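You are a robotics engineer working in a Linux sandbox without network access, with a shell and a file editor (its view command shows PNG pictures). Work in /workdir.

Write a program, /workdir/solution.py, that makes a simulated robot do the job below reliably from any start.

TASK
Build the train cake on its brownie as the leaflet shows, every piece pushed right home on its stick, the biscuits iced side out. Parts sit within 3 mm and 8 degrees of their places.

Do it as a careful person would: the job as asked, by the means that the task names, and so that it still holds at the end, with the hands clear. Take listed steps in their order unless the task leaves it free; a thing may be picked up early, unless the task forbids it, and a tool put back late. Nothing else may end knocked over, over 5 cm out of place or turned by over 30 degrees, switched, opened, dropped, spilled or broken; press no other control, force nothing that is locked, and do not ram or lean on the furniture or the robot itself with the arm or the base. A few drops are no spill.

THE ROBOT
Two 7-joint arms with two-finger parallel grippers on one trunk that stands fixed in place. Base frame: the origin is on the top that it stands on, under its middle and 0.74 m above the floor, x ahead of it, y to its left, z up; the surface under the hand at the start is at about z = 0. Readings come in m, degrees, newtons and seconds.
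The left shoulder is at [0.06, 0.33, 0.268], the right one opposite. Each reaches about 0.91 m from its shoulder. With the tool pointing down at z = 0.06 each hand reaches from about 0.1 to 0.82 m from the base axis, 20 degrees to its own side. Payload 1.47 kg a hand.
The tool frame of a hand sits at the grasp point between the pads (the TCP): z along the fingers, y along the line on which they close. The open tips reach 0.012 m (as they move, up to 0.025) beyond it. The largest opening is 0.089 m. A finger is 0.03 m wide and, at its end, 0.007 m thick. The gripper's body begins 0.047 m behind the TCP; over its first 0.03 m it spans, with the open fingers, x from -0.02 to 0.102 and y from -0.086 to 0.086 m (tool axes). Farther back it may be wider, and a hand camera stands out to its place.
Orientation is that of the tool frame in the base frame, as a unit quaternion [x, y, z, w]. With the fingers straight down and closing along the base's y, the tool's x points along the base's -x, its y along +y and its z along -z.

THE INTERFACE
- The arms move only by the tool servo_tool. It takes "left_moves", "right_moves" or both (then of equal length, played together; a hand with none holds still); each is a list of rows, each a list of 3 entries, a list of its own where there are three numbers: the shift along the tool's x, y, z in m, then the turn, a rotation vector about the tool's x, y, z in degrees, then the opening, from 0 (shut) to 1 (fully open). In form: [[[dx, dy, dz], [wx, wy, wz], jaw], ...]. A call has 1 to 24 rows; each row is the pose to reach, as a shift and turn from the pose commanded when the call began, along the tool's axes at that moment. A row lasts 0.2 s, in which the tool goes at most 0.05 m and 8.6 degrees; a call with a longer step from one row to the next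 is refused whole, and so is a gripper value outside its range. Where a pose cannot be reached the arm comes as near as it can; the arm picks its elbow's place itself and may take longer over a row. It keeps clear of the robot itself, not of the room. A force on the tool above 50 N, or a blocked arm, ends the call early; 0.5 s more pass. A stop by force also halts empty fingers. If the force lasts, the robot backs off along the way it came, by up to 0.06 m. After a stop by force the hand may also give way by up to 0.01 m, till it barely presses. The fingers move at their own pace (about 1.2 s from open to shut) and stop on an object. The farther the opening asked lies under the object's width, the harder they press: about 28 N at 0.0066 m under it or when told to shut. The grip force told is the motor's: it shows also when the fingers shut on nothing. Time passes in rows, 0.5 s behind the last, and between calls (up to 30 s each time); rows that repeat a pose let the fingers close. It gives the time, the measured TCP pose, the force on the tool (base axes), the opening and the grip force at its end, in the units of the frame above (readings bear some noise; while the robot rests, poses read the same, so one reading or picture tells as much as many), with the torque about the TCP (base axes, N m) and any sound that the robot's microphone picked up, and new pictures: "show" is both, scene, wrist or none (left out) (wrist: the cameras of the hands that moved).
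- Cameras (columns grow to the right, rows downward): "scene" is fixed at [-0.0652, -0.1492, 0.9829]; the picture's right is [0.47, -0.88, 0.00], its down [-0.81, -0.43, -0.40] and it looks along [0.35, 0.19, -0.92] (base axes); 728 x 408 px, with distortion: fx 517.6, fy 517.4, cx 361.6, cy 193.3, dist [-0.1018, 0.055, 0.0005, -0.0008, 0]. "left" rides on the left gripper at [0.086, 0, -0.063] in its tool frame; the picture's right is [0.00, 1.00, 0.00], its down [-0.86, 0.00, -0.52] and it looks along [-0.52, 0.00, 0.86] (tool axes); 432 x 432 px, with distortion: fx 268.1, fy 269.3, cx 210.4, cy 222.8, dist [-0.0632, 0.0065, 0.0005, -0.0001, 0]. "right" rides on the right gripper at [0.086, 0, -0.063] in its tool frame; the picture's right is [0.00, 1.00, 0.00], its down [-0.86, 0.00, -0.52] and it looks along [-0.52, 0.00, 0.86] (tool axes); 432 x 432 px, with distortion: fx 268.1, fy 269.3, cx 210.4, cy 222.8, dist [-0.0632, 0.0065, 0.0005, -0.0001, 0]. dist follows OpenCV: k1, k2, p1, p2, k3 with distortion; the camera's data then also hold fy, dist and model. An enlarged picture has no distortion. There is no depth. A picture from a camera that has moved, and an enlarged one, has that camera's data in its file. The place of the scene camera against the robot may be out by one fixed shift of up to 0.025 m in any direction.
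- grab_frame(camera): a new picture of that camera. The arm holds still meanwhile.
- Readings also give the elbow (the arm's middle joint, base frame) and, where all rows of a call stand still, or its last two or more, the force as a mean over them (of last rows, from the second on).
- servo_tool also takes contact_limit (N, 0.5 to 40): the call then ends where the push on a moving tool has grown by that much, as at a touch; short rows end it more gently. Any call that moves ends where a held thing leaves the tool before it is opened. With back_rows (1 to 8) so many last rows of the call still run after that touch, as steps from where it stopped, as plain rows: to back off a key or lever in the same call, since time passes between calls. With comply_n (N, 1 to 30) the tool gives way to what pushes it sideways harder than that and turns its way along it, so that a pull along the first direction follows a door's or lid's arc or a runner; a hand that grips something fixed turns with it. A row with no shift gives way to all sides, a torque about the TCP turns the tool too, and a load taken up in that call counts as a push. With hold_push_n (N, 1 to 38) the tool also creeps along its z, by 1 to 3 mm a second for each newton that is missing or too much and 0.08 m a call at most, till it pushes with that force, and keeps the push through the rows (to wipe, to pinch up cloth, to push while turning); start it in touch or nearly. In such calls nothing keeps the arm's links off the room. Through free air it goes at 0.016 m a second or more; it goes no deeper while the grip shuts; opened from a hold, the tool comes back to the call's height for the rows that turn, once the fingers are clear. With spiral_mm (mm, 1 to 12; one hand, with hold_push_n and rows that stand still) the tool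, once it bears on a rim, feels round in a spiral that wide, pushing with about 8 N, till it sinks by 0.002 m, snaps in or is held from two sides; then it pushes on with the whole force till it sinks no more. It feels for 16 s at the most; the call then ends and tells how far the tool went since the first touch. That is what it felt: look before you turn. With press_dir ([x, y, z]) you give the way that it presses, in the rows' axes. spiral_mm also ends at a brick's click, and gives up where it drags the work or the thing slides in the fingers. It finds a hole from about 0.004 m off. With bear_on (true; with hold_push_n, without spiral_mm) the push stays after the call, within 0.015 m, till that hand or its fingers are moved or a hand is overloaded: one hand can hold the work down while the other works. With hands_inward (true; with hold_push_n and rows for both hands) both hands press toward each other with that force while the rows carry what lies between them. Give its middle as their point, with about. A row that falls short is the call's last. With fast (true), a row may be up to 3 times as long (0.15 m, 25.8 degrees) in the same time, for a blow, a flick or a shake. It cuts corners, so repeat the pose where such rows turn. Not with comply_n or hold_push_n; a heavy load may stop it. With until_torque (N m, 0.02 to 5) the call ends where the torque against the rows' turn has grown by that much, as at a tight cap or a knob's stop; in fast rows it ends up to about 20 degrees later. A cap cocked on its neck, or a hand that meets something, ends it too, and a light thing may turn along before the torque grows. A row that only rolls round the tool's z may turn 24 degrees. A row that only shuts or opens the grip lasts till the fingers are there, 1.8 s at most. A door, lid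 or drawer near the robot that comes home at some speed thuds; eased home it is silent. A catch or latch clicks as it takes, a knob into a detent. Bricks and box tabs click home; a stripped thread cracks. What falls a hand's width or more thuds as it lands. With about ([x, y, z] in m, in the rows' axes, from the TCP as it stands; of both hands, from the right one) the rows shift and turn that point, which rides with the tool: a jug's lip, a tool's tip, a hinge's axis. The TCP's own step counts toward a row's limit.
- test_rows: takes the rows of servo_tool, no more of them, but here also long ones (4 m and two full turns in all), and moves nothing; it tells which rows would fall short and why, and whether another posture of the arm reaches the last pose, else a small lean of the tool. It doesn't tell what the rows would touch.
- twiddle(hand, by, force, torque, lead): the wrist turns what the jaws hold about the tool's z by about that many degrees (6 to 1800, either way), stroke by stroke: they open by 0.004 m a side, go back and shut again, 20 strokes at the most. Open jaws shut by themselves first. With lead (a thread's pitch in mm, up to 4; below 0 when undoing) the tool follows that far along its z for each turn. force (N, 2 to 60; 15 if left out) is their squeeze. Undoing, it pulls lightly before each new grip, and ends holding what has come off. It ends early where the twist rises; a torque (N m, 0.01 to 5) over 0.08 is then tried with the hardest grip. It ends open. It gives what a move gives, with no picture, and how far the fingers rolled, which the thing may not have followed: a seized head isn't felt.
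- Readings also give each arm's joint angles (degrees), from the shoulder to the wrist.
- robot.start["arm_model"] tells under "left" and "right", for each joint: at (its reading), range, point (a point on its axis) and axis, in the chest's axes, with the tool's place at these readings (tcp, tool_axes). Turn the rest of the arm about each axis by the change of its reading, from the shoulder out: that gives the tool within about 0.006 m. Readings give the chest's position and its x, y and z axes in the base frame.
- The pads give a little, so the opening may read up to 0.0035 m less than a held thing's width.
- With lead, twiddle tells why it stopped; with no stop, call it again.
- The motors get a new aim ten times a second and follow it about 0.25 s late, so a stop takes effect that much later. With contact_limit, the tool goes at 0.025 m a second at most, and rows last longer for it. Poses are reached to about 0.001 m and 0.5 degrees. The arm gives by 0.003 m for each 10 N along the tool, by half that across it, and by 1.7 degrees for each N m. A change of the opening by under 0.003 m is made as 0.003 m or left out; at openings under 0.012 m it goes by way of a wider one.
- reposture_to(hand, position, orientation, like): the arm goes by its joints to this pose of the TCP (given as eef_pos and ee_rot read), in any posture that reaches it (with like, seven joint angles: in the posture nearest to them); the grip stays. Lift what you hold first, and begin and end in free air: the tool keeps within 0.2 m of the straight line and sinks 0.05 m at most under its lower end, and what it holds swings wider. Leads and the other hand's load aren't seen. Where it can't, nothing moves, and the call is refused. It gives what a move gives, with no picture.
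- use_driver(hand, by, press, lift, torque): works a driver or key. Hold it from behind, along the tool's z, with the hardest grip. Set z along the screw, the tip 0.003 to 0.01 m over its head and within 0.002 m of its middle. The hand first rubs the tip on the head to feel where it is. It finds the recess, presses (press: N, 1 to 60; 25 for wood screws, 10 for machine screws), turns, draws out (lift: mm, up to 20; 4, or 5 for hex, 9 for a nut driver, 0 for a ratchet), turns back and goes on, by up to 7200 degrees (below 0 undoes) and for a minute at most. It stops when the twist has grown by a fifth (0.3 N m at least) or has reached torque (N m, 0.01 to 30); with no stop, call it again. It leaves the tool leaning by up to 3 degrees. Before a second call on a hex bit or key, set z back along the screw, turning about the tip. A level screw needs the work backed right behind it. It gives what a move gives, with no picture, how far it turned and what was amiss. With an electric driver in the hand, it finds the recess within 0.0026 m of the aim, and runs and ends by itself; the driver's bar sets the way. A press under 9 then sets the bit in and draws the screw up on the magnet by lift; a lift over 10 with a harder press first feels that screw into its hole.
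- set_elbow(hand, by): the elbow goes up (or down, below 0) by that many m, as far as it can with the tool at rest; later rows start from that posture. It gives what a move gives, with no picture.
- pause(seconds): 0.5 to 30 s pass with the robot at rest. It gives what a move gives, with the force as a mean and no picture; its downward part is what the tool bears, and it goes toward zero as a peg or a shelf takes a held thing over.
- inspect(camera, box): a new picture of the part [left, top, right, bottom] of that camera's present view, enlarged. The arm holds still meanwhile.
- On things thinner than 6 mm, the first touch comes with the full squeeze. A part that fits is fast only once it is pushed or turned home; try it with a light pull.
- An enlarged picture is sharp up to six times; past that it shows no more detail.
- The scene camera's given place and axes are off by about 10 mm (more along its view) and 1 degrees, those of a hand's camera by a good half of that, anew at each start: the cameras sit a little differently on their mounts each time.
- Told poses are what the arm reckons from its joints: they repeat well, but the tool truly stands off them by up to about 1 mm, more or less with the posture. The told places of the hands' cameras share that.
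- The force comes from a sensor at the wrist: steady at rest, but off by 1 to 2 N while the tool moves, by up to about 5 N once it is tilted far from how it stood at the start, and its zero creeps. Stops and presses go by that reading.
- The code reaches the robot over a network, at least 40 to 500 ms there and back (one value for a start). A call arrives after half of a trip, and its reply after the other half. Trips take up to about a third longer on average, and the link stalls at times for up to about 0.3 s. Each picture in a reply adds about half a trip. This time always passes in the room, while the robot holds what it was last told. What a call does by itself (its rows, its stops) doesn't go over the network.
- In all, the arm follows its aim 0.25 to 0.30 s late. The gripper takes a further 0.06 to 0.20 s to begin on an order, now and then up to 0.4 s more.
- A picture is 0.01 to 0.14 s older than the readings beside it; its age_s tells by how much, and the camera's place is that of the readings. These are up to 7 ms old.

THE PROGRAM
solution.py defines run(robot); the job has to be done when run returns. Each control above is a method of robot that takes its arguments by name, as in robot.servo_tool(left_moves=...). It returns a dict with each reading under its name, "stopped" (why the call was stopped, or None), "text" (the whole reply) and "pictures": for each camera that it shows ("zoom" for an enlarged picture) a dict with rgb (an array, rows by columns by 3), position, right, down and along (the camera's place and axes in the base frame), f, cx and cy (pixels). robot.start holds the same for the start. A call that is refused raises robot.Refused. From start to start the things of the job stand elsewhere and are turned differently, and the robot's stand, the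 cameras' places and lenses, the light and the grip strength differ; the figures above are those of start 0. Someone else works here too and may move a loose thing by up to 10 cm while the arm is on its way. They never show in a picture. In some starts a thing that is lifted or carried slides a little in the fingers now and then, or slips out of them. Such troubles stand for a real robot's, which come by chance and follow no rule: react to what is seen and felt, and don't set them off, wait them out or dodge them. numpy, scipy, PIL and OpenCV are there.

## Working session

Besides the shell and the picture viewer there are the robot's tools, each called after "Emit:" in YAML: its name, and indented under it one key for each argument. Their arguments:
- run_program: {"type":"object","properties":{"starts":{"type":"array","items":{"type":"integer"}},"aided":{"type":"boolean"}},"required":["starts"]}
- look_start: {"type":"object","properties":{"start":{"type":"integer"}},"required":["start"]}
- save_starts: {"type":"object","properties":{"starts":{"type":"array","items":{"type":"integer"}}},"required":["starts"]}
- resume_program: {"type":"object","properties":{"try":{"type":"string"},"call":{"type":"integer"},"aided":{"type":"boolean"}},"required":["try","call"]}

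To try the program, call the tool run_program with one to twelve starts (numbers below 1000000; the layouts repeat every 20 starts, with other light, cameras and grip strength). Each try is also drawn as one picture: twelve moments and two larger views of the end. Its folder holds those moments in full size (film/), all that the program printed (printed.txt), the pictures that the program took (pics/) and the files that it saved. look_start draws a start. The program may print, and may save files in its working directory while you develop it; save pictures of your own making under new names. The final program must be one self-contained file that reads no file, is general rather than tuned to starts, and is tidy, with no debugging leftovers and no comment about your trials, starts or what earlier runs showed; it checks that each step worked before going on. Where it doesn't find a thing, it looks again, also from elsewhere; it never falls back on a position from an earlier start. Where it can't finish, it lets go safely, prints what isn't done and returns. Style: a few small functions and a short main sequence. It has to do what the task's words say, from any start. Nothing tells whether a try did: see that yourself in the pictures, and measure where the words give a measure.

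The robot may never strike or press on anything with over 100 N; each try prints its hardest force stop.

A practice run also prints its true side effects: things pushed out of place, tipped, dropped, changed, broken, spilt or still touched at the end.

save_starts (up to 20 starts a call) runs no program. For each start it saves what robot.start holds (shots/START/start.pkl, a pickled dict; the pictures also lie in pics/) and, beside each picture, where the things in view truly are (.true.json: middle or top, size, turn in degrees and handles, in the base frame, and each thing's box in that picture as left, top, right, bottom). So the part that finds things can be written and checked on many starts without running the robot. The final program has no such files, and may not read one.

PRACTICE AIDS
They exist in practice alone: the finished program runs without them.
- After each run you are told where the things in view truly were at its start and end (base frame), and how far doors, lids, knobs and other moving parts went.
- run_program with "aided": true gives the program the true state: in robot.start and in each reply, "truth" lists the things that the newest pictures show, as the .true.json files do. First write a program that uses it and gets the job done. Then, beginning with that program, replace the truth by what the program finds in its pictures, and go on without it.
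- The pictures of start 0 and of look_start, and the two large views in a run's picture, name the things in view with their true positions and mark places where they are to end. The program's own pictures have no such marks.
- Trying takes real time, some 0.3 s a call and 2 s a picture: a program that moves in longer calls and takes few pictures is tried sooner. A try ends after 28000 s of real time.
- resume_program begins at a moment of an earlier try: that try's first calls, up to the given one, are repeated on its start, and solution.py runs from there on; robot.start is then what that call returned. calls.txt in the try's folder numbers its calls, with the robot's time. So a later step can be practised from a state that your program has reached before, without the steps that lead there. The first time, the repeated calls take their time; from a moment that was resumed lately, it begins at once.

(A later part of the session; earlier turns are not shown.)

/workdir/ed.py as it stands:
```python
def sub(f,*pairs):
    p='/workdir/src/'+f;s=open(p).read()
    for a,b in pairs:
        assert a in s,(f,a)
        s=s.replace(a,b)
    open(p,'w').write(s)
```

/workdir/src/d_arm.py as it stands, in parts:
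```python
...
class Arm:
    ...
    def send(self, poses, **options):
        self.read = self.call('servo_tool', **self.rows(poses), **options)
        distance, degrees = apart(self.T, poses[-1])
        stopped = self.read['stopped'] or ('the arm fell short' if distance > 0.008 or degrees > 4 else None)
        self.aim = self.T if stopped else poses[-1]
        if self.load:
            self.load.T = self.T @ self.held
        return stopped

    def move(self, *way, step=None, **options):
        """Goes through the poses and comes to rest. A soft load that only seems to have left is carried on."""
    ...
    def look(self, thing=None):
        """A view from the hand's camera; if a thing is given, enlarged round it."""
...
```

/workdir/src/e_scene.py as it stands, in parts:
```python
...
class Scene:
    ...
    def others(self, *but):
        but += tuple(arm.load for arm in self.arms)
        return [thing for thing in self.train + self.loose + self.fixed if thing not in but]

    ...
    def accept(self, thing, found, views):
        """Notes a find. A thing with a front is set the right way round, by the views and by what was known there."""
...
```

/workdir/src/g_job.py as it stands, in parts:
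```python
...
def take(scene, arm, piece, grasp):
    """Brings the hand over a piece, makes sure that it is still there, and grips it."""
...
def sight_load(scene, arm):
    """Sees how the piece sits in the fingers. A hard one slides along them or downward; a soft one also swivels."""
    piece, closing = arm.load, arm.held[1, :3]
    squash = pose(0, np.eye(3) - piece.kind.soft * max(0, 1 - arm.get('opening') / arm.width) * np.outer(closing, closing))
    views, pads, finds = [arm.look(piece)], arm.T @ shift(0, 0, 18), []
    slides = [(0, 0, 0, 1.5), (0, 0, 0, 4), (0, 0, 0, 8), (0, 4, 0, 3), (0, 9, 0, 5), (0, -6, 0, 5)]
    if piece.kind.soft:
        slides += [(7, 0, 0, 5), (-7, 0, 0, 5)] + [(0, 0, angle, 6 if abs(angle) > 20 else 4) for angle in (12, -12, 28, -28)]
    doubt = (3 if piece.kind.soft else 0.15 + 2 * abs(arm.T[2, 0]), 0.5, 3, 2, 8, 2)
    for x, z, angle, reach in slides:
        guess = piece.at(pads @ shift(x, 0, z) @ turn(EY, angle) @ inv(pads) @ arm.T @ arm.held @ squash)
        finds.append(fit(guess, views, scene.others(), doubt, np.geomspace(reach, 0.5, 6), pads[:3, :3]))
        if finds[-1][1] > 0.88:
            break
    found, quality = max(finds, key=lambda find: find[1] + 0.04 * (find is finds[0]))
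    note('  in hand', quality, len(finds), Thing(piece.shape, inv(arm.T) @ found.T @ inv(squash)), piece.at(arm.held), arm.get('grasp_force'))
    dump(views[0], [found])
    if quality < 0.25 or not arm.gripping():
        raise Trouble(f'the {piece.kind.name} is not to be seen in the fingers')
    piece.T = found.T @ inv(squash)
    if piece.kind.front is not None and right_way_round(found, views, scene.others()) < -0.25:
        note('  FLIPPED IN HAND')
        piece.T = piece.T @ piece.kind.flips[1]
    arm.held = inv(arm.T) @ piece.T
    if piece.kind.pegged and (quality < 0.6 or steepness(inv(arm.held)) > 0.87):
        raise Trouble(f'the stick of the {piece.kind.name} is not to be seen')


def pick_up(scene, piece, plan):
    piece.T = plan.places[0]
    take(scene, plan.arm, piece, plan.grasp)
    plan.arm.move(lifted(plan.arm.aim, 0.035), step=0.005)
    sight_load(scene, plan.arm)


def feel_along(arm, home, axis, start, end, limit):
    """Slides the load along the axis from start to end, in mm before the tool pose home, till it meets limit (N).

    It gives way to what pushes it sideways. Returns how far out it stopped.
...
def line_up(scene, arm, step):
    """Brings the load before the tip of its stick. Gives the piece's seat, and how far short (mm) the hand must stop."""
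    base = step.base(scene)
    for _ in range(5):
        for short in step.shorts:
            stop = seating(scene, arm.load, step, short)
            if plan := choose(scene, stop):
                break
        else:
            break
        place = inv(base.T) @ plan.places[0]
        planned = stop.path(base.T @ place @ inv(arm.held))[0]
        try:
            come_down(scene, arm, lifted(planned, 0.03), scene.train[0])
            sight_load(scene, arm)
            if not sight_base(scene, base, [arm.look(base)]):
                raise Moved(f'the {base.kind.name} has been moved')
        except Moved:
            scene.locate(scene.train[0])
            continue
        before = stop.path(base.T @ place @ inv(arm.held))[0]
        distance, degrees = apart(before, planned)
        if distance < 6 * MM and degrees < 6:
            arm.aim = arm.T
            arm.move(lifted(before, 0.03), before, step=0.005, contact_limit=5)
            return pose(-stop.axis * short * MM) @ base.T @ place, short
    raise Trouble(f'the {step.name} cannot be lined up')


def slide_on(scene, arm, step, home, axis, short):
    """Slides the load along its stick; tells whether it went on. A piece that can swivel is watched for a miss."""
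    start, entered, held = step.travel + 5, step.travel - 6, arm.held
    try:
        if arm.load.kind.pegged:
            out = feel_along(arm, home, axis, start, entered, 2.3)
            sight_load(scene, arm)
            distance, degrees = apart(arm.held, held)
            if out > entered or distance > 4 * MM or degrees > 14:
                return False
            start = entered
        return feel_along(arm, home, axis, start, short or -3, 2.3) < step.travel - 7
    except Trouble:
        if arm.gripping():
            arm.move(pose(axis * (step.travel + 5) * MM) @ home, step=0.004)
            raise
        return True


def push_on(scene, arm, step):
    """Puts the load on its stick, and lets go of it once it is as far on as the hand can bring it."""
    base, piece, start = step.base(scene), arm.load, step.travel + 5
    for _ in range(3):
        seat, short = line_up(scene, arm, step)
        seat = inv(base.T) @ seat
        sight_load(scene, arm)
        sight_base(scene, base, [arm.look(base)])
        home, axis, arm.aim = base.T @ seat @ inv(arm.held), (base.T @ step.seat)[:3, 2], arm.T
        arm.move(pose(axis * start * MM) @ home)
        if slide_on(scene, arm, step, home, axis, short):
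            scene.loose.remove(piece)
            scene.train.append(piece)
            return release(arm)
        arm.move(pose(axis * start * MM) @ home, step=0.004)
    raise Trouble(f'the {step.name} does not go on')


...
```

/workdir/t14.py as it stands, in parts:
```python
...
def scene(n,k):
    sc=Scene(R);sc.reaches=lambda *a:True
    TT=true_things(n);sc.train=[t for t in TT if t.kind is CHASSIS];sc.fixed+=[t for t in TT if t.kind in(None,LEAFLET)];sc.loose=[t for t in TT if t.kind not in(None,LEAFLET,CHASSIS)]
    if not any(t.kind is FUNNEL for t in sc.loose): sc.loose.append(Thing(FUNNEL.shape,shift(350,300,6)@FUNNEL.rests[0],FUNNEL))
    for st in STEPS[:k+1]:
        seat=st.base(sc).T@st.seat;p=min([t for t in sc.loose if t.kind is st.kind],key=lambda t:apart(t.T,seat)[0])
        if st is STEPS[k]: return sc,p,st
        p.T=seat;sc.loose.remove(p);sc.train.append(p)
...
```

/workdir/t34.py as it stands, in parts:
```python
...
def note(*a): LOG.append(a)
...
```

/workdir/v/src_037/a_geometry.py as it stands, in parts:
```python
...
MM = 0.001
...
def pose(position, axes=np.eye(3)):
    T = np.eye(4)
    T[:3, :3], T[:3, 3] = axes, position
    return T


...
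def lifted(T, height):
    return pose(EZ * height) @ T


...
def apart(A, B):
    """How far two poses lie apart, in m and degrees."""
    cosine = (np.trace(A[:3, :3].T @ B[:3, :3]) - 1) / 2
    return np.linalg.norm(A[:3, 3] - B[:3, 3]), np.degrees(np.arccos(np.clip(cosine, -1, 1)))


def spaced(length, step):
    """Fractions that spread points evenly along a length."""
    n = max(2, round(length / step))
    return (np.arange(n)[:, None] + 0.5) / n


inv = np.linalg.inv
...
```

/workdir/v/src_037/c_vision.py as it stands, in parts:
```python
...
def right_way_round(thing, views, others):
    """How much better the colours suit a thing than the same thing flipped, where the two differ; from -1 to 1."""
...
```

```bash
cd /workdir && export OMP_NUM_THREADS=1 OPENBLAS_NUM_THREADS=1 && cat > /tmp/e2.py <<'E'
from ed import sub
sub('g_job.py',
('''    if piece.kind.front is not None and right_way_round(found, views, scene.others()) < -0.25:
        note('  FLIPPED IN HAND')
        piece.T = piece.T @ piece.kind.flips[1]
''',''),
('''def pick_up(scene, piece, plan):
    piece.T = plan.places[0]
    take(scene, plan.arm, piece, plan.grasp)
    plan.arm.move(lifted(plan.arm.aim, 0.035), step=0.005)
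    sight_load(scene, plan.arm)
''','''def pick_up(scene, piece, plan):
    """Takes and lifts a piece, then sees how it sits in the fingers, and which way round."""
    arm, piece.T = plan.arm, plan.places[0]
    take(scene, arm, piece, plan.grasp)
    arm.move(lifted(arm.aim, 0.035), step=0.005)
    sight_load(scene, arm)
    if piece.kind.front is not None:
        scene.accept(piece, piece, [arm.look(piece)])
        arm.held = inv(arm.T) @ piece.T
'''),
('''        distance, degrees = apart(before, planned)
        if distance < 6 * MM and degrees < 6:
''','''        if near(before, planned, 6, 6):
'''),
('''            distance, degrees = apart(arm.held, held)
            if out > entered or distance > 4 * MM or degrees > 14:
''','''            if out > entered or not near(arm.held, held, 4, 14):
'''),
('''        arm.move(pose(axis * start * MM) @ home)
        if slide_on(''','''        if not near(pose(axis * start * MM) @ home, arm.T, 10, 10):
            continue
        arm.move(pose(axis * start * MM) @ home)
        if slide_on('''))
sub('a_geometry.py',
('''def spaced(length''','''def near(A, B, mm, degrees):
    return all(np.less(apart(A, B), (mm * MM, degrees)))


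def spaced(length'''))
sub('d_arm.py',
('''        distance, degrees = apart(self.T, poses[-1])
        stopped = self.read['stopped'] or ('the arm fell short' if distance > 0.008 or degrees > 4 else None)
''','''        stopped = self.read['stopped'] or (None if near(self.T, poses[-1], 8, 4) else 'the arm fell short')
'''))
E
PYTHONPATH=. python /tmp/e2.py; grep -n "near\b" src/*.py | grep -v '"""\|#' | cut -c1-150
```

```text
src/a_geometry.py:66:def near(A, B, mm, degrees):
src/a_geometry.py:139:                near, far = np.minimum(a, b), np.maximum(a, b)
src/a_geometry.py:140:                near = np.maximum(np.maximum(near[0], near[1]), near[2])
src/a_geometry.py:141:                meet(near, (near < far[0]) & (near < far[1]) & (near < far[2]), paint)
src/c_vision.py:77:            near = shown & (toward @ toward - (unit(rays) @ toward) ** 2 < thing.shape.radius ** 2)
src/c_vision.py:78:            if near.any():
src/c_vision.py:79:                shown[near] = thing.cast(self.eye, rays[near])[0] > 0.995
src/c_vision.py:90:    (near, left), (far, right) = [thing.cast(view.eye, unit(points + s - view.eye)) for s in (-sideways, sideways)]
src/c_vision.py:91:    keep = np.maximum(near, far) > np.linalg.norm(points - view.eye, axis=1) - 1.2 * MM
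src/c_vision.py:185:        near = cv2.dilate(on.reshape(n, n).astype(np.uint8), np.ones((n // 7 | 1,) * 2)).ravel() > 0
src/c_vision.py:187:        shown = near & view.shows(points, others)
src/c_vision.py:255:            guess, near = Thing(kind.shape, pose(seed - apply(rest, kind.heart)) @ rest, kind), facing(views, seed, 5)
src/c_vision.py:256:            guess, _ = likeliest(guess, near, yaws, kind.shape.radius / 7)
src/c_vision.py:257:            guesses.append(likeliest(guess, near, (-10, -5, 0, 5, 10), kind.shape.radius / 25))
src/d_arm.py:128:        stopped = self.read['stopped'] or (None if near(self.T, poses[-1], 8, 4) else 'the arm fell short')
src/e_scene.py:14:        near = np.flatnonzero(squares - 2 * points @ centre + centre @ centre < (shape.radius + margins + least) ** 2)
src/e_scene.py:15:        local = apply(inv(thing.T), points[near])
src/e_scene.py:16:        inside = (abs(local - shape.centre) - (shape.high - shape.low) / 2).max(1) < margins[near] + least
src/e_scene.py:18:            least = min(least, (shape.distance(local[inside]) - margins[near[inside]]).min())
src/g_job.py:222:        if near(before, planned, 6, 6):
src/g_job.py:236:            if out > entered or not near(arm.held, held, 4, 14):
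src/g_job.py:256:        if not near(pose(axis * start * MM) @ home, arm.T, 10, 10):
```

```bash
cd /workdir && export OMP_NUM_THREADS=1 OPENBLAS_NUM_THREADS=1 && sed -i 's/def near(A, B, mm, degrees)/def within(A, B, mm, degrees)/' src/a_geometry.py && sed -i 's/ near(/ within(/' src/d_arm.py src/g_job.py && grep -n "within(" src/*.py && ./build.sh && python -c "import ast;ast.parse(open('solution.py').read())" && python -m pyflakes solution.py 2>&1 | head; rm -rf v/src_038; cp -r src v/src_038
```

```text
src/a_geometry.py:66:def within(A, B, mm, degrees):
src/d_arm.py:128:        stopped = self.read['stopped'] or (None if within(self.T, poses[-1], 8, 4) else 'the arm fell short')
src/g_job.py:222:        if within(before, planned, 6, 6):
src/g_job.py:236:            if out > entered or not within(arm.held, held, 4, 14):
src/g_job.py:256:        if not within(pose(axis * start * MM) @ home, arm.T, 10, 10):
python3.13: No module named pyflakes
```

Emit:
run_program:
  starts: [51,54,58,60,61,62,63,64,66,67,74,77]

```text
start 51: the program ran to its end; ended at 993 s after 688 calls; force stops 0; side effects: none; picture: runs/038_start51/film.png
truly, at the start (base frame, m): brownie chassis middle [0.25, 0.064, 0.069], turned -91.0 degrees; small biscuit wheel middle [0.195, 0.23, 0.037], turned -90.0 degrees; large biscuit wheel middle [0.195, 0.315, 0.043], turned -90.0 degrees; ring sweet middle [0.195, 0.395, 0.035], turned -90.0 degrees; small biscuit wheel middle [0.189, -0.09, 0.037], turned -87.0 degrees; large biscuit wheel middle [0.193, -0.175, 0.043], turned -87.0 degrees; ring sweet middle [0.196, -0.255, 0.035], turned -87.0 degrees; swiss roll boiler middle [0.282, 0.255, 0.033], turned -113.0 degrees; chocolate biscuit middle [0.271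, -0.251, 0.04], turned -87.0 degrees; cake cab middle [0.272, -0.078, 0.042], turned 74.0 degrees; chocolate roof middle [0.338, -0.173, 0.019], turned 3.0 degrees; wafer funnel middle [0.411, 0.27, 0.013], turned -95.0 degrees; gumdrop dome middle [0.268, -0.174, 0.028], turned -30.0 degrees; second train cake board middle [0.272, -0.171, 0.016], turned -87.0 degrees; train cake leaflet middle [0.55, 0.072, 0.133], turned -90.0 degrees; first train cake board middle [0.275, 0.315, 0.016], turned -90.0 degrees
truly, at the end (base frame, m): brownie chassis middle [0.251, 0.064, 0.069], turned -91.0 degrees; small biscuit wheel middle [0.206, 0.109, 0.036], turned 179.0 degrees; large biscuit wheel middle [0.309, 0.106, 0.042], turned 179.0 degrees; ring sweet middle [0.16, 0.088, 0.037], turned 89.0 degrees; small biscuit wheel middle [0.203, 0.022, 0.036], turned -1.0 degrees; large biscuit wheel middle [0.307, 0.02, 0.042], turned -1.0 degrees; ring sweet middle [0.159, 0.046, 0.037], turned -91.0 degrees; swiss roll boiler middle [0.219, 0.065, 0.081], turned -92.0 degrees; chocolate biscuit middle [0.17, 0.067, 0.082], turned -92.0 degrees; cake cab middle [0.311, 0.063, 0.09], turned 89.0 degrees; chocolate roof middle [0.312, 0.062, 0.135], turned -92.0 degrees; wafer funnel middle [0.2, 0.066, 0.117], turned -48.0 degrees; gumdrop dome middle [0.253, 0.063, 0.107], turned -168.0 degrees; first train cake board middle [0.275, 0.315, 0.016], turned -90.0 degrees

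start 54: the program ran to its end; ended at 1209 s after 672 calls; force stops 0; side effects: none; picture: runs/038_start54/film.png
truly, at the start (base frame, m): brownie chassis middle [0.27, 0.025, 0.069], turned -90.0 degrees; small biscuit wheel middle [0.199, 0.185, 0.037], turned -94.0 degrees; large biscuit wheel middle [0.204, 0.269, 0.043], turned -94.0 degrees; ring sweet middle [0.209, 0.349, 0.035], turned -94.0 degrees; small biscuit wheel middle [0.199, -0.134, 0.037], turned -91.0 degrees; large biscuit wheel middle [0.198, -0.219, 0.043], turned -91.0 degrees; ring sweet middle [0.197, -0.299, 0.035], turned -91.0 degrees; swiss roll boiler middle [0.362, 0.151, 0.033], turned 84.0 degrees; chocolate biscuit middle [0.272, -0.3, 0.04], turned -91.0 degrees; cake cab middle [0.36, -0.176, 0.042], turned -88.0 degrees; chocolate roof middle [0.26, -0.117, 0.019], turned 95.0 degrees; wafer funnel middle [0.276, 0.265, 0.019], turned 172.0 degrees; gumdrop dome middle [0.388, -0.215, 0.019], turned 1.0 degrees; train cake leaflet middle [0.547, -0.004, 0.133], turned -89.0 degrees; second train cake board middle [0.278, -0.22, 0.016], turned -91.0 degrees; first train cake board middle [0.284, 0.264, 0.016], turned -94.0 degrees
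truly, at the end (base frame, m): brownie chassis middle [0.271, 0.024, 0.069], turned -90.0 degrees; small biscuit wheel middle [0.224, 0.068, 0.036], turned 180.0 degrees; large biscuit wheel middle [0.328, 0.067, 0.042], turned 180.0 degrees; ring sweet middle [0.18, 0.046, 0.037], turned 90.0 degrees; small biscuit wheel middle [0.224, -0.019, 0.036], turned 0.0 degrees; large biscuit wheel middle [0.328, -0.019, 0.042], turned 0.0 degrees; ring sweet middle [0.179, 0.004, 0.037], turned -90.0 degrees; swiss roll boiler middle [0.239, 0.025, 0.081], turned -90.0 degrees; chocolate biscuit middle [0.19, 0.025, 0.082], turned -90.0 degrees; cake cab middle [0.331, 0.024, 0.09], turned -90.0 degrees; chocolate roof middle [0.331, 0.024, 0.135], turned 90.0 degrees; wafer funnel middle [0.22, 0.025, 0.117], turned -64.0 degrees; gumdrop dome middle [0.273, 0.025, 0.107], turned -16.0 degrees

start 58: the program ran to its end; ended at 1783 s after 1080 calls; force stops 0; side effects: none; picture: runs/038_start58/film.png
truly, at the start (base frame, m): brownie chassis middle [0.335, -0.12, 0.069], turned -86.0 degrees; small biscuit wheel middle [0.245, 0.03, 0.037], turned -90.0 degrees; large biscuit wheel middle [0.245, 0.115, 0.043], turned -90.0 degrees; ring sweet middle [0.245, 0.195, 0.035], turned -90.0 degrees; small biscuit wheel middle [0.25, -0.281, 0.037], turned -86.0 degrees; large biscuit wheel middle [0.257, -0.365, 0.043], turned -86.0 degrees; ring sweet middle [0.262, -0.445, 0.035], turned -86.0 degrees; swiss roll boiler middle [0.391, 0.087, 0.033], turned -109.0 degrees; chocolate biscuit middle [0.337, -0.44, 0.04], turned -86.0 degrees; cake cab middle [0.318, -0.327, 0.042], turned -89.0 degrees; chocolate roof middle [0.405,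 -0.316, 0.019], turned -67.0 degrees; wafer funnel middle [0.294, 0.216, 0.019], turned 3.0 degrees; gumdrop dome middle [0.405, -0.387, 0.028], turned 155.0 degrees; train cake leaflet middle [0.585, -0.148, 0.133], turned -91.0 degrees; first train cake board middle [0.325, 0.115, 0.016], turned -90.0 degrees; second train cake board middle [0.336, -0.36, 0.016], turned -86.0 degrees
truly, at the end (base frame, m): brownie chassis middle [0.336, -0.121, 0.069], turned -87.0 degrees; small biscuit wheel middle [0.287, -0.081, 0.036], turned -177.0 degrees; large biscuit wheel middle [0.39, -0.075, 0.042], turned -177.0 degrees; ring sweet middle [0.243, -0.105, 0.037], turned -87.0 degrees; small biscuit wheel middle [0.291, -0.167, 0.036], turned 3.0 degrees; large biscuit wheel middle [0.395, -0.161, 0.042], turned 3.0 degrees; ring sweet middle [0.246, -0.147, 0.038], turned -87.0 degrees; swiss roll boiler middle [0.302, -0.122, 0.081], turned -87.0 degrees; chocolate biscuit middle [0.337, -0.44, 0.04], turned -86.0 degrees; cake cab middle [0.318, -0.327, 0.042], turned -89.0 degrees; chocolate roof middle [0.405, -0.316, 0.019], turned -67.0 degrees; wafer funnel middle [0.294, 0.216, 0.019], turned 3.0 degrees; gumdrop dome middle [0.405, -0.387, 0.028], turned 155.0 degrees; second train cake board middle [0.336, -0.36, 0.016], turned -86.0 degrees
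Stopped: the boiler could not be put on. Not done: boiler, boiler door, cab, roof, dome, funnel.

start 60: the program ran to its end; ended at 1259 s after 695 calls; force stops 0; side effects: tc boiler broken; tc funnel broken; picture: runs/038_start60/film.png
truly, at the start (base frame, m): brownie chassis middle [0.253, 0.019, 0.069], turned -89.0 degrees; small biscuit wheel middle [0.208, 0.186, 0.037], turned -94.0 degrees; large biscuit wheel middle [0.214, 0.27, 0.043], turned -94.0 degrees; ring sweet middle [0.219, 0.35, 0.035], turned -94.0 degrees; small biscuit wheel middle [0.195, -0.133, 0.037], turned -92.0 degrees; large biscuit wheel middle [0.192, -0.218, 0.043], turned -92.0 degrees; swiss roll boiler middle [0.277, 0.355, 0.033], turned -10.0 degrees; chocolate biscuit middle [0.264, -0.301, 0.04], turned -92.0 degrees; cake cab middle [0.313, -0.115, 0.042], turned 125.0 degrees; chocolate roof middle [0.377, -0.226, 0.019], turned 58.0 degrees; wafer funnel middle [0.26, 0.228, 0.019], turned 11.0 degrees; gumdrop dome middle [0.375, -0.309, 0.028], turned 13.0 degrees; train cake leaflet middle [0.539, -0.007, 0.133], turned -90.0 degrees; second train cake board middle [0.272, -0.221, 0.016], turned -92.0 degrees; first train cake board middle [0.293, 0.265, 0.016], turned -94.0 degrees
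truly, at the end (base frame, m): brownie chassis middle [0.255, 0.018, 0.069], turned -89.0 degrees; small biscuit wheel middle [0.207, 0.061, 0.036], turned -179.0 degrees; large biscuit wheel middle [0.311, 0.063, 0.042], turned -179.0 degrees; ring sweet middle [0.163, 0.038, 0.037], turned -89.0 degrees; small biscuit wheel middle [0.209, -0.025, 0.036], turned 1.0 degrees; large biscuit wheel middle [0.313, -0.024, 0.042], turned 1.0 degrees; ring sweet middle [0.164, -0.004, 0.037], turned -89.0 degrees; swiss roll boiler middle [0.222, 0.018, 0.081], turned -89.0 degrees; chocolate biscuit middle [0.173, 0.017, 0.082], turned -89.0 degrees; cake cab middle [0.315, 0.02, 0.09], turned 91.0 degrees; chocolate roof middle [0.316, 0.019, 0.135], turned 92.0 degrees; wafer funnel middle [0.203, 0.018, 0.117], turned -118.0 degrees; gumdrop dome middle [0.257, 0.019, 0.107], turned -166.0 degrees

start 61: the program ran to its end; ended at 1054 s after 672 calls; force stops 0; side effects: none; picture: runs/038_start61/film.png
truly, at the start (base frame, m): brownie chassis middle [0.313, -0.066, 0.069], turned -90.0 degrees; small biscuit wheel middle [0.267, 0.082, 0.037], turned -83.0 degrees; large biscuit wheel middle [0.258, 0.166, 0.043], turned -83.0 degrees; ring sweet middle [0.249, 0.246, 0.035], turned -83.0 degrees; small biscuit wheel middle [0.245, -0.23, 0.037], turned -90.0 degrees; large biscuit wheel middle [0.245, -0.315, 0.043], turned -90.0 degrees; ring sweet middle [0.245, -0.395, 0.035], turned -90.0 degrees; swiss roll boiler middle [0.382, 0.102, 0.033], turned 150.0 degrees; chocolate biscuit middle [0.32, -0.395, 0.04], turned -90.0 degrees; cake cab middle [0.311, -0.203, 0.042], turned 61.0 degrees; chocolate roof middle [0.438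, -0.268, 0.019], turned 67.0 degrees; wafer funnel middle [0.358, 0.229, 0.019], turned -117.0 degrees; gumdrop dome middle [0.292, -0.27, 0.028], turned -39.0 degrees; train cake leaflet middle [0.598, 0.017, 0.133], turned -88.0 degrees; first train cake board middle [0.337, 0.175, 0.016], turned -83.0 degrees; second train cake board middle [0.325, -0.315, 0.016], turned -90.0 degrees
truly, at the end (base frame, m): brownie chassis middle [0.314, -0.066, 0.069], turned -90.0 degrees; small biscuit wheel middle [0.267, -0.023, 0.036], turned -180.0 degrees; large biscuit wheel middle [0.371, -0.022, 0.042], turned -180.0 degrees; ring sweet middle [0.222, -0.045, 0.037], turned -90.0 degrees; small biscuit wheel middle [0.267, -0.109, 0.036], turned 0.0 degrees; large biscuit wheel middle [0.371, -0.108, 0.042], turned 0.0 degrees; ring sweet middle [0.222, -0.087, 0.037], turned 90.0 degrees; swiss roll boiler middle [0.28, -0.065, 0.081], turned -90.0 degrees; chocolate biscuit middle [0.232, -0.065, 0.082], turned -90.0 degrees; cake cab middle [0.374, -0.066, 0.09], turned 90.0 degrees; chocolate roof middle [0.374, -0.066, 0.135], turned 90.0 degrees; wafer funnel middle [0.262, -0.065, 0.117], turned -31.0 degrees; gumdrop dome middle [0.315, -0.065, 0.107], turned 41.0 degrees

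start 62: the program ran to its end; ended at 984 s after 671 calls; force stops 0; side effects: none; picture: runs/038_start62/film.png
truly, at the start (base frame, m): brownie chassis middle [0.304, -0.028, 0.069], turned -88.0 degrees; small biscuit wheel middle [0.245, 0.13, 0.037], turned -90.0 degrees; large biscuit wheel middle [0.245, 0.215, 0.043], turned -90.0 degrees; ring sweet middle [0.245, 0.295, 0.035], turned -90.0 degrees; small biscuit wheel middle [0.245, -0.18, 0.037], turned -90.0 degrees; large biscuit wheel middle [0.245, -0.265, 0.043], turned -90.0 degrees; ring sweet middle [0.245, -0.345, 0.035], turned -90.0 degrees; swiss roll boiler middle [0.433, 0.141, 0.033], turned 83.0 degrees; chocolate biscuit middle [0.32, -0.345, 0.04], turned -90.0 degrees; cake cab middle [0.328, -0.163, 0.042], turned 100.0 degrees; chocolate roof middle [0.424, -0.193, 0.019], turned 36.0 degrees; wafer funnel middle [0.316, 0.319, 0.019], turned -14.0 degrees; gumdrop dome middle [0.302, -0.29, 0.028], turned 113.0 degrees; train cake leaflet middle [0.605, -0.025, 0.133], turned -90.0 degrees; first train cake board middle [0.325, 0.215, 0.016], turned -90.0 degrees; second train cake board middle [0.325, -0.265, 0.016], turned -90.0 degrees
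truly, at the end (base frame, m): brownie chassis middle [0.305, -0.03, 0.069], turned -87.0 degrees; small biscuit wheel middle [0.256, 0.011, 0.036], turned -177.0 degrees; large biscuit wheel middle [0.36, 0.016, 0.042], turned -177.0 degrees; ring sweet middle [0.213, -0.013, 0.037], turned -87.0 degrees; small biscuit wheel middle [0.26, -0.075, 0.036], turned 3.0 degrees; large biscuit wheel middle [0.364, -0.071, 0.042], turned 3.0 degrees; ring sweet middle [0.215, -0.055, 0.037], turned -87.0 degrees; swiss roll boiler middle [0.272, -0.032, 0.081], turned -87.0 degrees; chocolate biscuit middle [0.223, -0.034, 0.082], turned -87.0 degrees; cake cab middle [0.365, -0.028, 0.09], turned 93.0 degrees; chocolate roof middle [0.365, -0.028, 0.135], turned 93.0 degrees; wafer funnel middle [0.253, -0.033, 0.117], turned -52.0 degrees; gumdrop dome middle [0.306, -0.03, 0.107], turned -160.0 degrees

start 63: the program ran to its end; ended at 969 s after 677 calls; force stops 0; side effects: none; picture: runs/038_start63/film.png
truly, at the start (base frame, m): brownie chassis middle [0.235, 0.028, 0.069], turned 96.0 degrees; small biscuit wheel middle [0.245, 0.18, 0.037], turned -90.0 degrees; large biscuit wheel middle [0.245, 0.265, 0.043], turned -90.0 degrees; ring sweet middle [0.245, 0.345, 0.035], turned -90.0 degrees; small biscuit wheel middle [0.248, -0.15, 0.037], turned -85.0 degrees; large biscuit wheel middle [0.255, -0.235, 0.043], turned -85.0 degrees; ring sweet middle [0.261, -0.315, 0.035], turned -85.0 degrees; swiss roll boiler middle [0.34, 0.162, 0.033], turned -93.0 degrees; chocolate biscuit middle [0.336, -0.309, 0.04], turned -85.0 degrees; cake cab middle [0.339, -0.116, 0.042], turned 77.0 degrees; chocolate roof middle [0.354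, -0.232, 0.019], turned 24.0 degrees; wafer funnel middle [0.295, 0.304, 0.019], turned 40.0 degrees; gumdrop dome middle [0.432, -0.275, 0.028], turned -1.0 degrees; second train cake board middle [0.335, -0.229, 0.016], turned -85.0 degrees; train cake leaflet middle [0.601, 0.039, 0.133], turned -92.0 degrees; first train cake board middle [0.325, 0.265, 0.016], turned -90.0 degrees
truly, at the end (base frame, m): brownie chassis middle [0.233, 0.028, 0.069], turned 96.0 degrees; small biscuit wheel middle [0.275, 0.077, 0.036], turned -174.0 degrees; large biscuit wheel middle [0.172, 0.065, 0.042], turned -174.0 degrees; ring sweet middle [0.326, 0.017, 0.037], turned -84.0 degrees; small biscuit wheel middle [0.284, -0.01, 0.036], turned 6.0 degrees; large biscuit wheel middle [0.181, -0.021, 0.042], turned 6.0 degrees; ring sweet middle [0.322, 0.059, 0.037], turned -84.0 degrees; swiss roll boiler middle [0.266, 0.032, 0.081], turned 97.0 degrees; chocolate biscuit middle [0.314, 0.038, 0.082], turned 97.0 degrees; cake cab middle [0.174, 0.022, 0.09], turned 96.0 degrees; chocolate roof middle [0.173, 0.021, 0.135], turned 96.0 degrees; wafer funnel middle [0.285, 0.035, 0.117], turned -160.0 degrees; gumdrop dome middle [0.232, 0.029, 0.107], turned -65.0 degrees

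start 64: the program ran to its end; ended at 1155 s after 681 calls; force stops 0; side effects: none; picture: runs/038_start64/film.png
truly, at the start (base frame, m): brownie chassis middle [0.304, -0.015, 0.069], turned -89.0 degrees; small biscuit wheel middle [0.251, 0.134, 0.037], turned -74.0 degrees; large biscuit wheel middle [0.227, 0.216, 0.043], turned -74.0 degrees; small biscuit wheel middle [0.24, -0.177, 0.037], turned -91.0 degrees; large biscuit wheel middle [0.239, -0.262, 0.043], turned -91.0 degrees; ring sweet middle [0.238, -0.342, 0.035], turned -91.0 degrees; swiss roll boiler middle [0.403, 0.246, 0.033], turned 10.0 degrees; chocolate biscuit middle [0.313, -0.343, 0.04], turned -91.0 degrees; cake cab middle [0.344, -0.156, 0.042], turned -37.0 degrees; chocolate roof middle [0.414, -0.277, 0.019], turned 102.0 degrees; wafer funnel middle [0.346, 0.17, 0.019], turned -107.0 degrees; gumdrop dome middle [0.323, -0.29, 0.028], turned 79.0 degrees; train cake leaflet middle [0.587, -0.074, 0.133], turned -92.0 degrees; second train cake board middle [0.319, -0.263, 0.016], turned -91.0 degrees; first train cake board middle [0.304, 0.238, 0.016], turned -74.0 degrees
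truly, at the end (base frame, m): brownie chassis middle [0.305, -0.016, 0.069], turned -90.0 degrees; small biscuit wheel middle [0.257, 0.027, 0.036], turned -180.0 degrees; large biscuit wheel middle [0.361, 0.027, 0.042], turned -180.0 degrees; ring sweet middle [0.213, 0.004, 0.037], turned -90.0 degrees; small biscuit wheel middle [0.258, -0.059, 0.036], turned 0.0 degrees; large biscuit wheel middle [0.362, -0.059, 0.042], turned 0.0 degrees; ring sweet middle [0.213, -0.038, 0.037], turned -90.0 degrees; swiss roll boiler middle [0.272, -0.016, 0.081], turned -91.0 degrees; chocolate biscuit middle [0.222, -0.016, 0.082], turned -91.0 degrees; cake cab middle [0.364, -0.017, 0.09], turned 90.0 degrees; chocolate roof middle [0.365, -0.016, 0.135], turned -90.0 degrees; wafer funnel middle [0.253, -0.017, 0.117], turned -44.0 degrees; gumdrop dome middle [0.307, -0.017, 0.107], turned -26.0 degrees

start 66: the program ran to its end; ended at 1249 s after 756 calls; force stops 0; side effects: none; picture: runs/038_start66/film.png
truly, at the start (base frame, m): brownie chassis middle [0.253, 0.021, 0.069], turned -88.0 degrees; small biscuit wheel middle [0.194, 0.178, 0.037], turned -94.0 degrees; large biscuit wheel middle [0.2, 0.262, 0.043], turned -94.0 degrees; ring sweet middle [0.206, 0.342, 0.035], turned -94.0 degrees; small biscuit wheel middle [0.195, -0.13, 0.037], turned -90.0 degrees; large biscuit wheel middle [0.195, -0.215, 0.043], turned -90.0 degrees; ring sweet middle [0.195, -0.295, 0.035], turned -90.0 degrees; swiss roll boiler middle [0.382, 0.185, 0.033], turned -155.0 degrees; chocolate biscuit middle [0.27, -0.295, 0.04], turned -90.0 degrees; cake cab middle [0.285, -0.11, 0.042], turned 162.0 degrees; chocolate roof middle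 [0.371, -0.232, 0.019], turned 100.0 degrees; wafer funnel middle [0.409, 0.314, 0.017], turned -123.0 degrees; gumdrop dome middle [0.386, -0.112, 0.028], turned -11.0 degrees; train cake leaflet middle [0.547, 0.033, 0.133], turned -90.0 degrees; second train cake board middle [0.275, -0.215, 0.016], turned -90.0 degrees; first train cake board middle [0.28, 0.257, 0.016], turned -94.0 degrees
truly, at the end (base frame, m): brownie chassis middle [0.254, 0.021, 0.069], turned -88.0 degrees; small biscuit wheel middle [0.206, 0.062, 0.036], turned -178.0 degrees; large biscuit wheel middle [0.31, 0.065, 0.042], turned -178.0 degrees; ring sweet middle [0.162, 0.039, 0.038], turned -88.0 degrees; small biscuit wheel middle [0.208, -0.024, 0.036], turned 2.0 degrees; large biscuit wheel middle [0.312, -0.021, 0.042], turned 2.0 degrees; ring sweet middle [0.163, -0.003, 0.037], turned -88.0 degrees; swiss roll boiler middle [0.221, 0.02, 0.081], turned -89.0 degrees; chocolate biscuit middle [0.173, 0.019, 0.082], turned -89.0 degrees; cake cab middle [0.314, 0.023, 0.09], turned -88.0 degrees; chocolate roof middle [0.315, 0.022, 0.135], turned 91.0 degrees; wafer funnel middle [0.203, 0.019, 0.117], turned -174.0 degrees; gumdrop dome middle [0.256, 0.02, 0.107], turned -127.0 degrees

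start 67: the program ran to its end; ended at 1503 s after 845 calls; force stops 0; side effects: tc boiler broken; picture: runs/038_start67/film.png
truly, at the start (base frame, m): brownie chassis middle [0.318, 0.064, 0.069], turned -91.0 degrees; small biscuit wheel middle [0.231, 0.234, 0.037], turned -92.0 degrees; large biscuit wheel middle [0.233, 0.319, 0.043], turned -92.0 degrees; ring sweet middle [0.236, 0.399, 0.035], turned -92.0 degrees; small biscuit wheel middle [0.247, -0.098, 0.037], turned -90.0 degrees; large biscuit wheel middle [0.248, -0.183, 0.043], turned -90.0 degrees; ring sweet middle [0.248, -0.263, 0.035], turned -90.0 degrees; swiss roll boiler middle [0.389, 0.266, 0.033], turned -22.0 degrees; chocolate biscuit middle [0.323, -0.262, 0.04], turned -90.0 degrees; cake cab middle [0.313, -0.186, 0.042], turned -59.0 degrees; chocolate roof middle [0.311, -0.072, 0.019], turned 97.0 degrees; wafer funnel middle [0.469, 0.454, 0.03], turned 165.0 degrees; gumdrop dome middle [0.424, -0.225, 0.028], turned 129.0 degrees; second train cake board middle [0.328, -0.182, 0.016], turned -90.0 degrees; train cake leaflet middle [0.593, 0.092, 0.133], turned -88.0 degrees; first train cake board middle [0.313, 0.317, 0.016], turned -92.0 degrees
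truly, at the end (base frame, m): brownie chassis middle [0.317, 0.063, 0.069], turned -91.0 degrees; small biscuit wheel middle [0.27, 0.107, 0.036], turned 179.0 degrees; large biscuit wheel middle [0.374, 0.106, 0.042], turned 179.0 degrees; ring sweet middle [0.225, 0.086, 0.037], turned -91.0 degrees; small biscuit wheel middle [0.269, 0.021, 0.036], turned 0.0 degrees; large biscuit wheel middle [0.373, 0.019, 0.042], turned 179.0 degrees; ring sweet middle [0.223, 0.044, 0.038], turned -91.0 degrees; swiss roll boiler middle [0.258, -0.029, 0.03], turned -87.0 degrees; chocolate biscuit middle [0.323, -0.262, 0.04], turned -90.0 degrees; cake cab middle [0.313, -0.187, 0.042], turned -59.0 degrees; chocolate roof middle [0.313, -0.073, 0.019], turned 101.0 degrees; wafer funnel middle [0.469, 0.454, 0.03], turned 165.0 degrees; gumdrop dome middle [0.424, -0.225, 0.028], turned 129.0 degrees
Stopped: the boiler could not be put on. Not done: boiler, boiler door, cab, roof, dome, funnel.

start 74: the program ran to its end; ended at 1030 s after 689 calls; force stops 0; side effects: none; picture: runs/038_start74/film.png
truly, at the start (base frame, m): brownie chassis middle [0.27, 0.025, 0.069], turned -90.0 degrees; small biscuit wheel middle [0.199, 0.185, 0.037], turned -94.0 degrees; large biscuit wheel middle [0.204, 0.269, 0.043], turned -94.0 degrees; small biscuit wheel middle [0.199, -0.134, 0.037], turned -91.0 degrees; large biscuit wheel middle [0.198, -0.219, 0.043], turned -91.0 degrees; ring sweet middle [0.197, -0.299, 0.035], turned -91.0 degrees; swiss roll boiler middle [0.362, 0.151, 0.033], turned 84.0 degrees; chocolate biscuit middle [0.272, -0.3, 0.04], turned -91.0 degrees; cake cab middle [0.36, -0.176, 0.042], turned -88.0 degrees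; chocolate roof middle [0.26, -0.117, 0.019], turned 95.0 degrees; wafer funnel middle [0.276, 0.265, 0.019], turned 172.0 degrees; gumdrop dome middle [0.388, -0.215, 0.019], turned 1.0 degrees; train cake leaflet middle [0.547, -0.004, 0.133], turned -89.0 degrees; second train cake board middle [0.278, -0.22, 0.016], turned -91.0 degrees; first train cake board middle [0.284, 0.264, 0.016], turned -94.0 degrees
truly, at the end (base frame, m): brownie chassis middle [0.272, 0.026, 0.069], turned -90.0 degrees; small biscuit wheel middle [0.225, 0.069, 0.036], turned -180.0 degrees; large biscuit wheel middle [0.329, 0.069, 0.042], turned -180.0 degrees; ring sweet middle [0.18, 0.047, 0.037], turned 90.0 degrees; small biscuit wheel middle [0.225, -0.017, 0.036], turned 0.0 degrees; large biscuit wheel middle [0.329, -0.017, 0.042], turned 0.0 degrees; ring sweet middle [0.18, 0.005, 0.037], turned -90.0 degrees; swiss roll boiler middle [0.239, 0.026, 0.081], turned -90.0 degrees; chocolate biscuit middle [0.191, 0.026, 0.082], turned -90.0 degrees; cake cab middle [0.332, 0.026, 0.09], turned -90.0 degrees; chocolate roof middle [0.331, 0.026, 0.135], turned 90.0 degrees; wafer funnel middle [0.221, 0.026, 0.117], turned -76.0 degrees; gumdrop dome middle [0.274, 0.025, 0.107], turned 39.0 degrees

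start 77: the program ran to its end; ended at 1045 s after 716 calls; force stops 0; side effects: none; picture: runs/038_start77/film.png
truly, at the start (base frame, m): brownie chassis middle [0.313, -0.026, 0.069], turned -85.0 degrees; small biscuit wheel middle [0.229, 0.132, 0.037], turned -91.0 degrees; small biscuit wheel middle [0.223, -0.2, 0.037], turned -81.0 degrees; large biscuit wheel middle [0.235, -0.284, 0.043], turned -81.0 degrees; ring sweet middle [0.247, -0.363, 0.035], turned -81.0 degrees; swiss roll boiler middle [0.315, 0.229, 0.033], turned -102.0 degrees; chocolate biscuit middle [0.321, -0.352, 0.04], turned -81.0 degrees; cake cab middle [0.41, -0.161, 0.042], turned 171.0 degrees; chocolate roof middle [0.326, -0.27, 0.019], turned 17.0 degrees; wafer funnel middle [0.418, 0.152, 0.017], turned 96.0 degrees; gumdrop dome middle [0.49, -0.299, 0.011], turned 156.0 degrees; train cake leaflet middle [0.587, -0.049, 0.133], turned -85.0 degrees; second train cake board middle [0.314, -0.272, 0.016], turned -81.0 degrees; first train cake board middle [0.311, 0.216, 0.016], turned -91.0 degrees
truly, at the end (base frame, m): brownie chassis middle [0.314, -0.024, 0.069], turned -86.0 degrees; small biscuit wheel middle [0.264, 0.016, 0.036], turned -176.0 degrees; large biscuit wheel middle [0.368, 0.023, 0.042], turned -176.0 degrees; ring sweet middle [0.221, -0.01, 0.037], turned -86.0 degrees; small biscuit wheel middle [0.27, -0.07, 0.036], turned 5.0 degrees; large biscuit wheel middle [0.374, -0.062, 0.042], turned 4.0 degrees; ring sweet middle [0.224, -0.051, 0.037], turned 94.0 degrees; swiss roll boiler middle [0.281, -0.026, 0.081], turned -87.0 degrees; chocolate biscuit middle [0.233, -0.029, 0.082], turned -87.0 degrees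; cake cab middle [0.374, -0.019, 0.09], turned -86.0 degrees; chocolate roof middle [0.374, -0.02, 0.135], turned 94.0 degrees; wafer funnel middle [0.263, -0.027, 0.117], turned -51.0 degrees; gumdrop dome middle [0.316, -0.023, 0.107], turned 108.0 degrees
```

```bash
cd /workdir; for s in 51 54 58 60 61 62 63 64 66 67 74 77; do echo "--- $s"; awk '/=====/{st=$3" "$4} /  grip/{ if (st ~ /^boiler [0-9]|cab|dome|funnel/) print st, $0}' runs/038_start$s/log.txt | sed 's/ [0-9.]* *[0-9]*   grip//' | cut -c1-170 | head -14; done
```

```text
--- 51
boiler 49.20 49.7/1.8 49.7/1.8 49.7/1.2 49.7/1.5
boiler 46.10 45.1/3.8 45.1/3.1 45.1/3.6 45.1/4.1
cab 46.70 47.5/2.3 47.5/2.2 47.5/3.0 47.3/2.2
dome 19.00 21.6/8.3 21.6/8.7 21.6/8.9 21.6/8.6
funnel 28.50 30.8/7.0 30.8/7.0 30.8/6.6 30.8/6.4
--- 54
boiler 49.20 48.4/2.3 48.4/2.4 48.4/1.9 48.4/2.0
cab 46.70 47.7/2.8 47.7/2.8 47.7/3.0 47.7/2.7
dome 19.00 21.1/8.7 21.1/8.6 21.1/8.1 21.1/8.2
funnel 28.50 31.3/5.7 31.3/6.1 31.3/5.7 31.3/5.9
--- 58
boiler 49.20 49.6/0.8 49.6/1.6 49.6/1.3 49.6/1.3
boiler 46.10 47.6/2.6 47.6/1.9 47.6/2.4 47.6/1.7
--- 60
boiler 49.20 49.7/0.7 49.7/1.6 49.7/1.8 49.7/1.1
boiler 46.10 46.5/1.1 46.5/0.9 46.5/1.2 46.5/0.8
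boiler 43.00 52.8/0.5 41.3/0.1 43.7/1.7 43.7/2.0 43.7/2.0 43.7/1.8
cab 46.70 45.5/2.5 45.5/2.4 45.5/1.9 45.5/2.5
dome 19.00 21.3/6.9 21.3/6.8 21.3/6.9 21.3/6.8
funnel 28.50 29.7/4.3 29.7/4.3 29.7/4.0 29.7/4.6
--- 61
boiler 49.20 50.0/1.3 50.0/1.2 50.0/1.4 50.0/1.3
boiler 46.10 47.3/3.0 47.3/2.4 47.3/2.7 47.3/2.7
cab 46.70 48.0/2.6 48.0/2.7 48.0/1.9 48.0/2.7
dome 19.00 22.0/5.5 22.0/5.2 22.0/5.4 22.0/5.5
funnel 28.50 31.2/3.8 31.2/3.9 31.2/4.0 31.2/4.1
--- 62
boiler 49.20 50.2/1.3 50.2/1.5 50.2/1.3 50.2/1.7
boiler 46.10 47.2/2.8 47.2/2.9 47.2/2.8 47.2/3.0
cab 46.70 47.5/1.4 47.5/1.3 47.5/1.4 47.5/1.8
dome 19.00 21.5/6.3 21.5/6.8 21.5/6.9 21.5/6.8
funnel 28.50 31.4/4.3 31.4/4.3 31.4/4.3 31.4/4.5
--- 63
boiler 49.20 49.9/1.3 49.9/0.7 49.9/1.2 49.9/1.3
boiler 46.10 46.8/1.4 46.8/1.8 46.8/1.5 46.8/1.1
boiler 43.00 44.4/2.9 44.4/3.0 44.4/3.1 44.4/3.0
cab 46.70 47.5/2.2 47.5/2.8 47.5/2.4 47.5/2.1
dome 19.00 21.6/4.6 21.6/4.2 21.6/4.7 21.6/5.0
funnel 28.50 31.2/4.3 31.2/4.6 31.2/4.4 31.2/4.5
--- 64
boiler 49.20 49.6/1.2 49.6/1.1 49.6/1.1 49.6/1.8
boiler 46.10 46.7/3.3 46.7/2.7 46.7/3.3 46.7/2.6
cab 46.70 47.6/2.0 47.6/1.1 47.6/1.8 47.6/1.8
dome 19.00 21.6/6.3 21.6/6.7 21.6/6.4 21.6/6.5
funnel 28.50 30.8/4.6 30.8/4.4 30.8/4.4 30.8/4.7
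--- 66
boiler 49.20 50.0/2.4 50.0/1.2 50.0/0.9 50.0/1.3
boiler 46.10 46.7/2.3 46.7/3.5 46.7/2.7 46.7/2.9
cab 46.70 48.1/2.1 48.1/2.7 48.1/2.8 48.1/2.0
cab 46.70 47.7/2.7 47.7/2.9 47.7/2.4 47.7/2.7
dome 19.00 21.7/5.2 21.7/4.9 21.7/4.9 21.7/5.1
funnel 28.50 30.8/4.9 30.8/5.1 30.8/4.9 30.8/4.7
funnel 28.50 30.8/6.6 30.8/6.5 30.8/6.6 30.8/6.3
--- 67
boiler 49.20 49.7/1.2 49.7/1.6 49.7/1.0 49.7/1.3
boiler 46.10 46.9/2.7 46.9/1.8 46.9/1.9 46.9/1.5
boiler 43.00 44.1/1.9 44.1/2.2 44.1/1.6 44.1/1.6
boiler 49.20 48.6/1.7 48.6/1.6 48.6/1.2 48.6/1.4
boiler 46.10 47.3/1.4 47.3/1.2 47.3/1.2 47.3/1.0
boiler 43.00 43.7/1.1 43.7/1.1 43.7/1.8 43.7/1.5
boiler 49.20 49.7/0.2 49.7/0.6 49.7/0.2 49.7/0.3
boiler 46.10 46.5/1.0 46.5/1.1 46.5/1.3 46.5/0.9
boiler 43.00 42.3/1.8 42.3/1.7 42.7/2.0 42.3/1.7
--- 74
boiler 49.20 50.0/1.0 50.0/0.5 50.0/1.2 50.0/0.8
boiler 46.10 47.3/2.1 47.3/2.4 47.3/2.3 47.3/2.0
cab 46.70 47.9/2.2 47.9/2.4 47.9/1.8 47.9/1.9
dome 19.00 21.6/4.5 21.6/4.5 21.6/5.1 21.6/5.1
funnel 28.50 30.8/5.5 30.8/4.8 30.8/5.3 30.8/5.3
--- 77
boiler 49.20 50.0/0.6 50.0/1.0 50.0/1.6 50.0/1.2
boiler 46.10 47.6/2.6 47.6/2.8 47.6/3.0 47.6/2.4
cab 46.70 47.6/1.9 47.6/1.9 47.6/1.2 47.6/1.3
dome 19.00 21.8/5.6 21.8/5.6 21.8/5.4 21.8/5.7
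funnel 28.50 30.9/3.0 30.9/3.6 30.9/3.5 30.9/2.9
funnel 28.50 31.3/4.7 31.3/4.8 31.3/4.5 31.3/4.7
```

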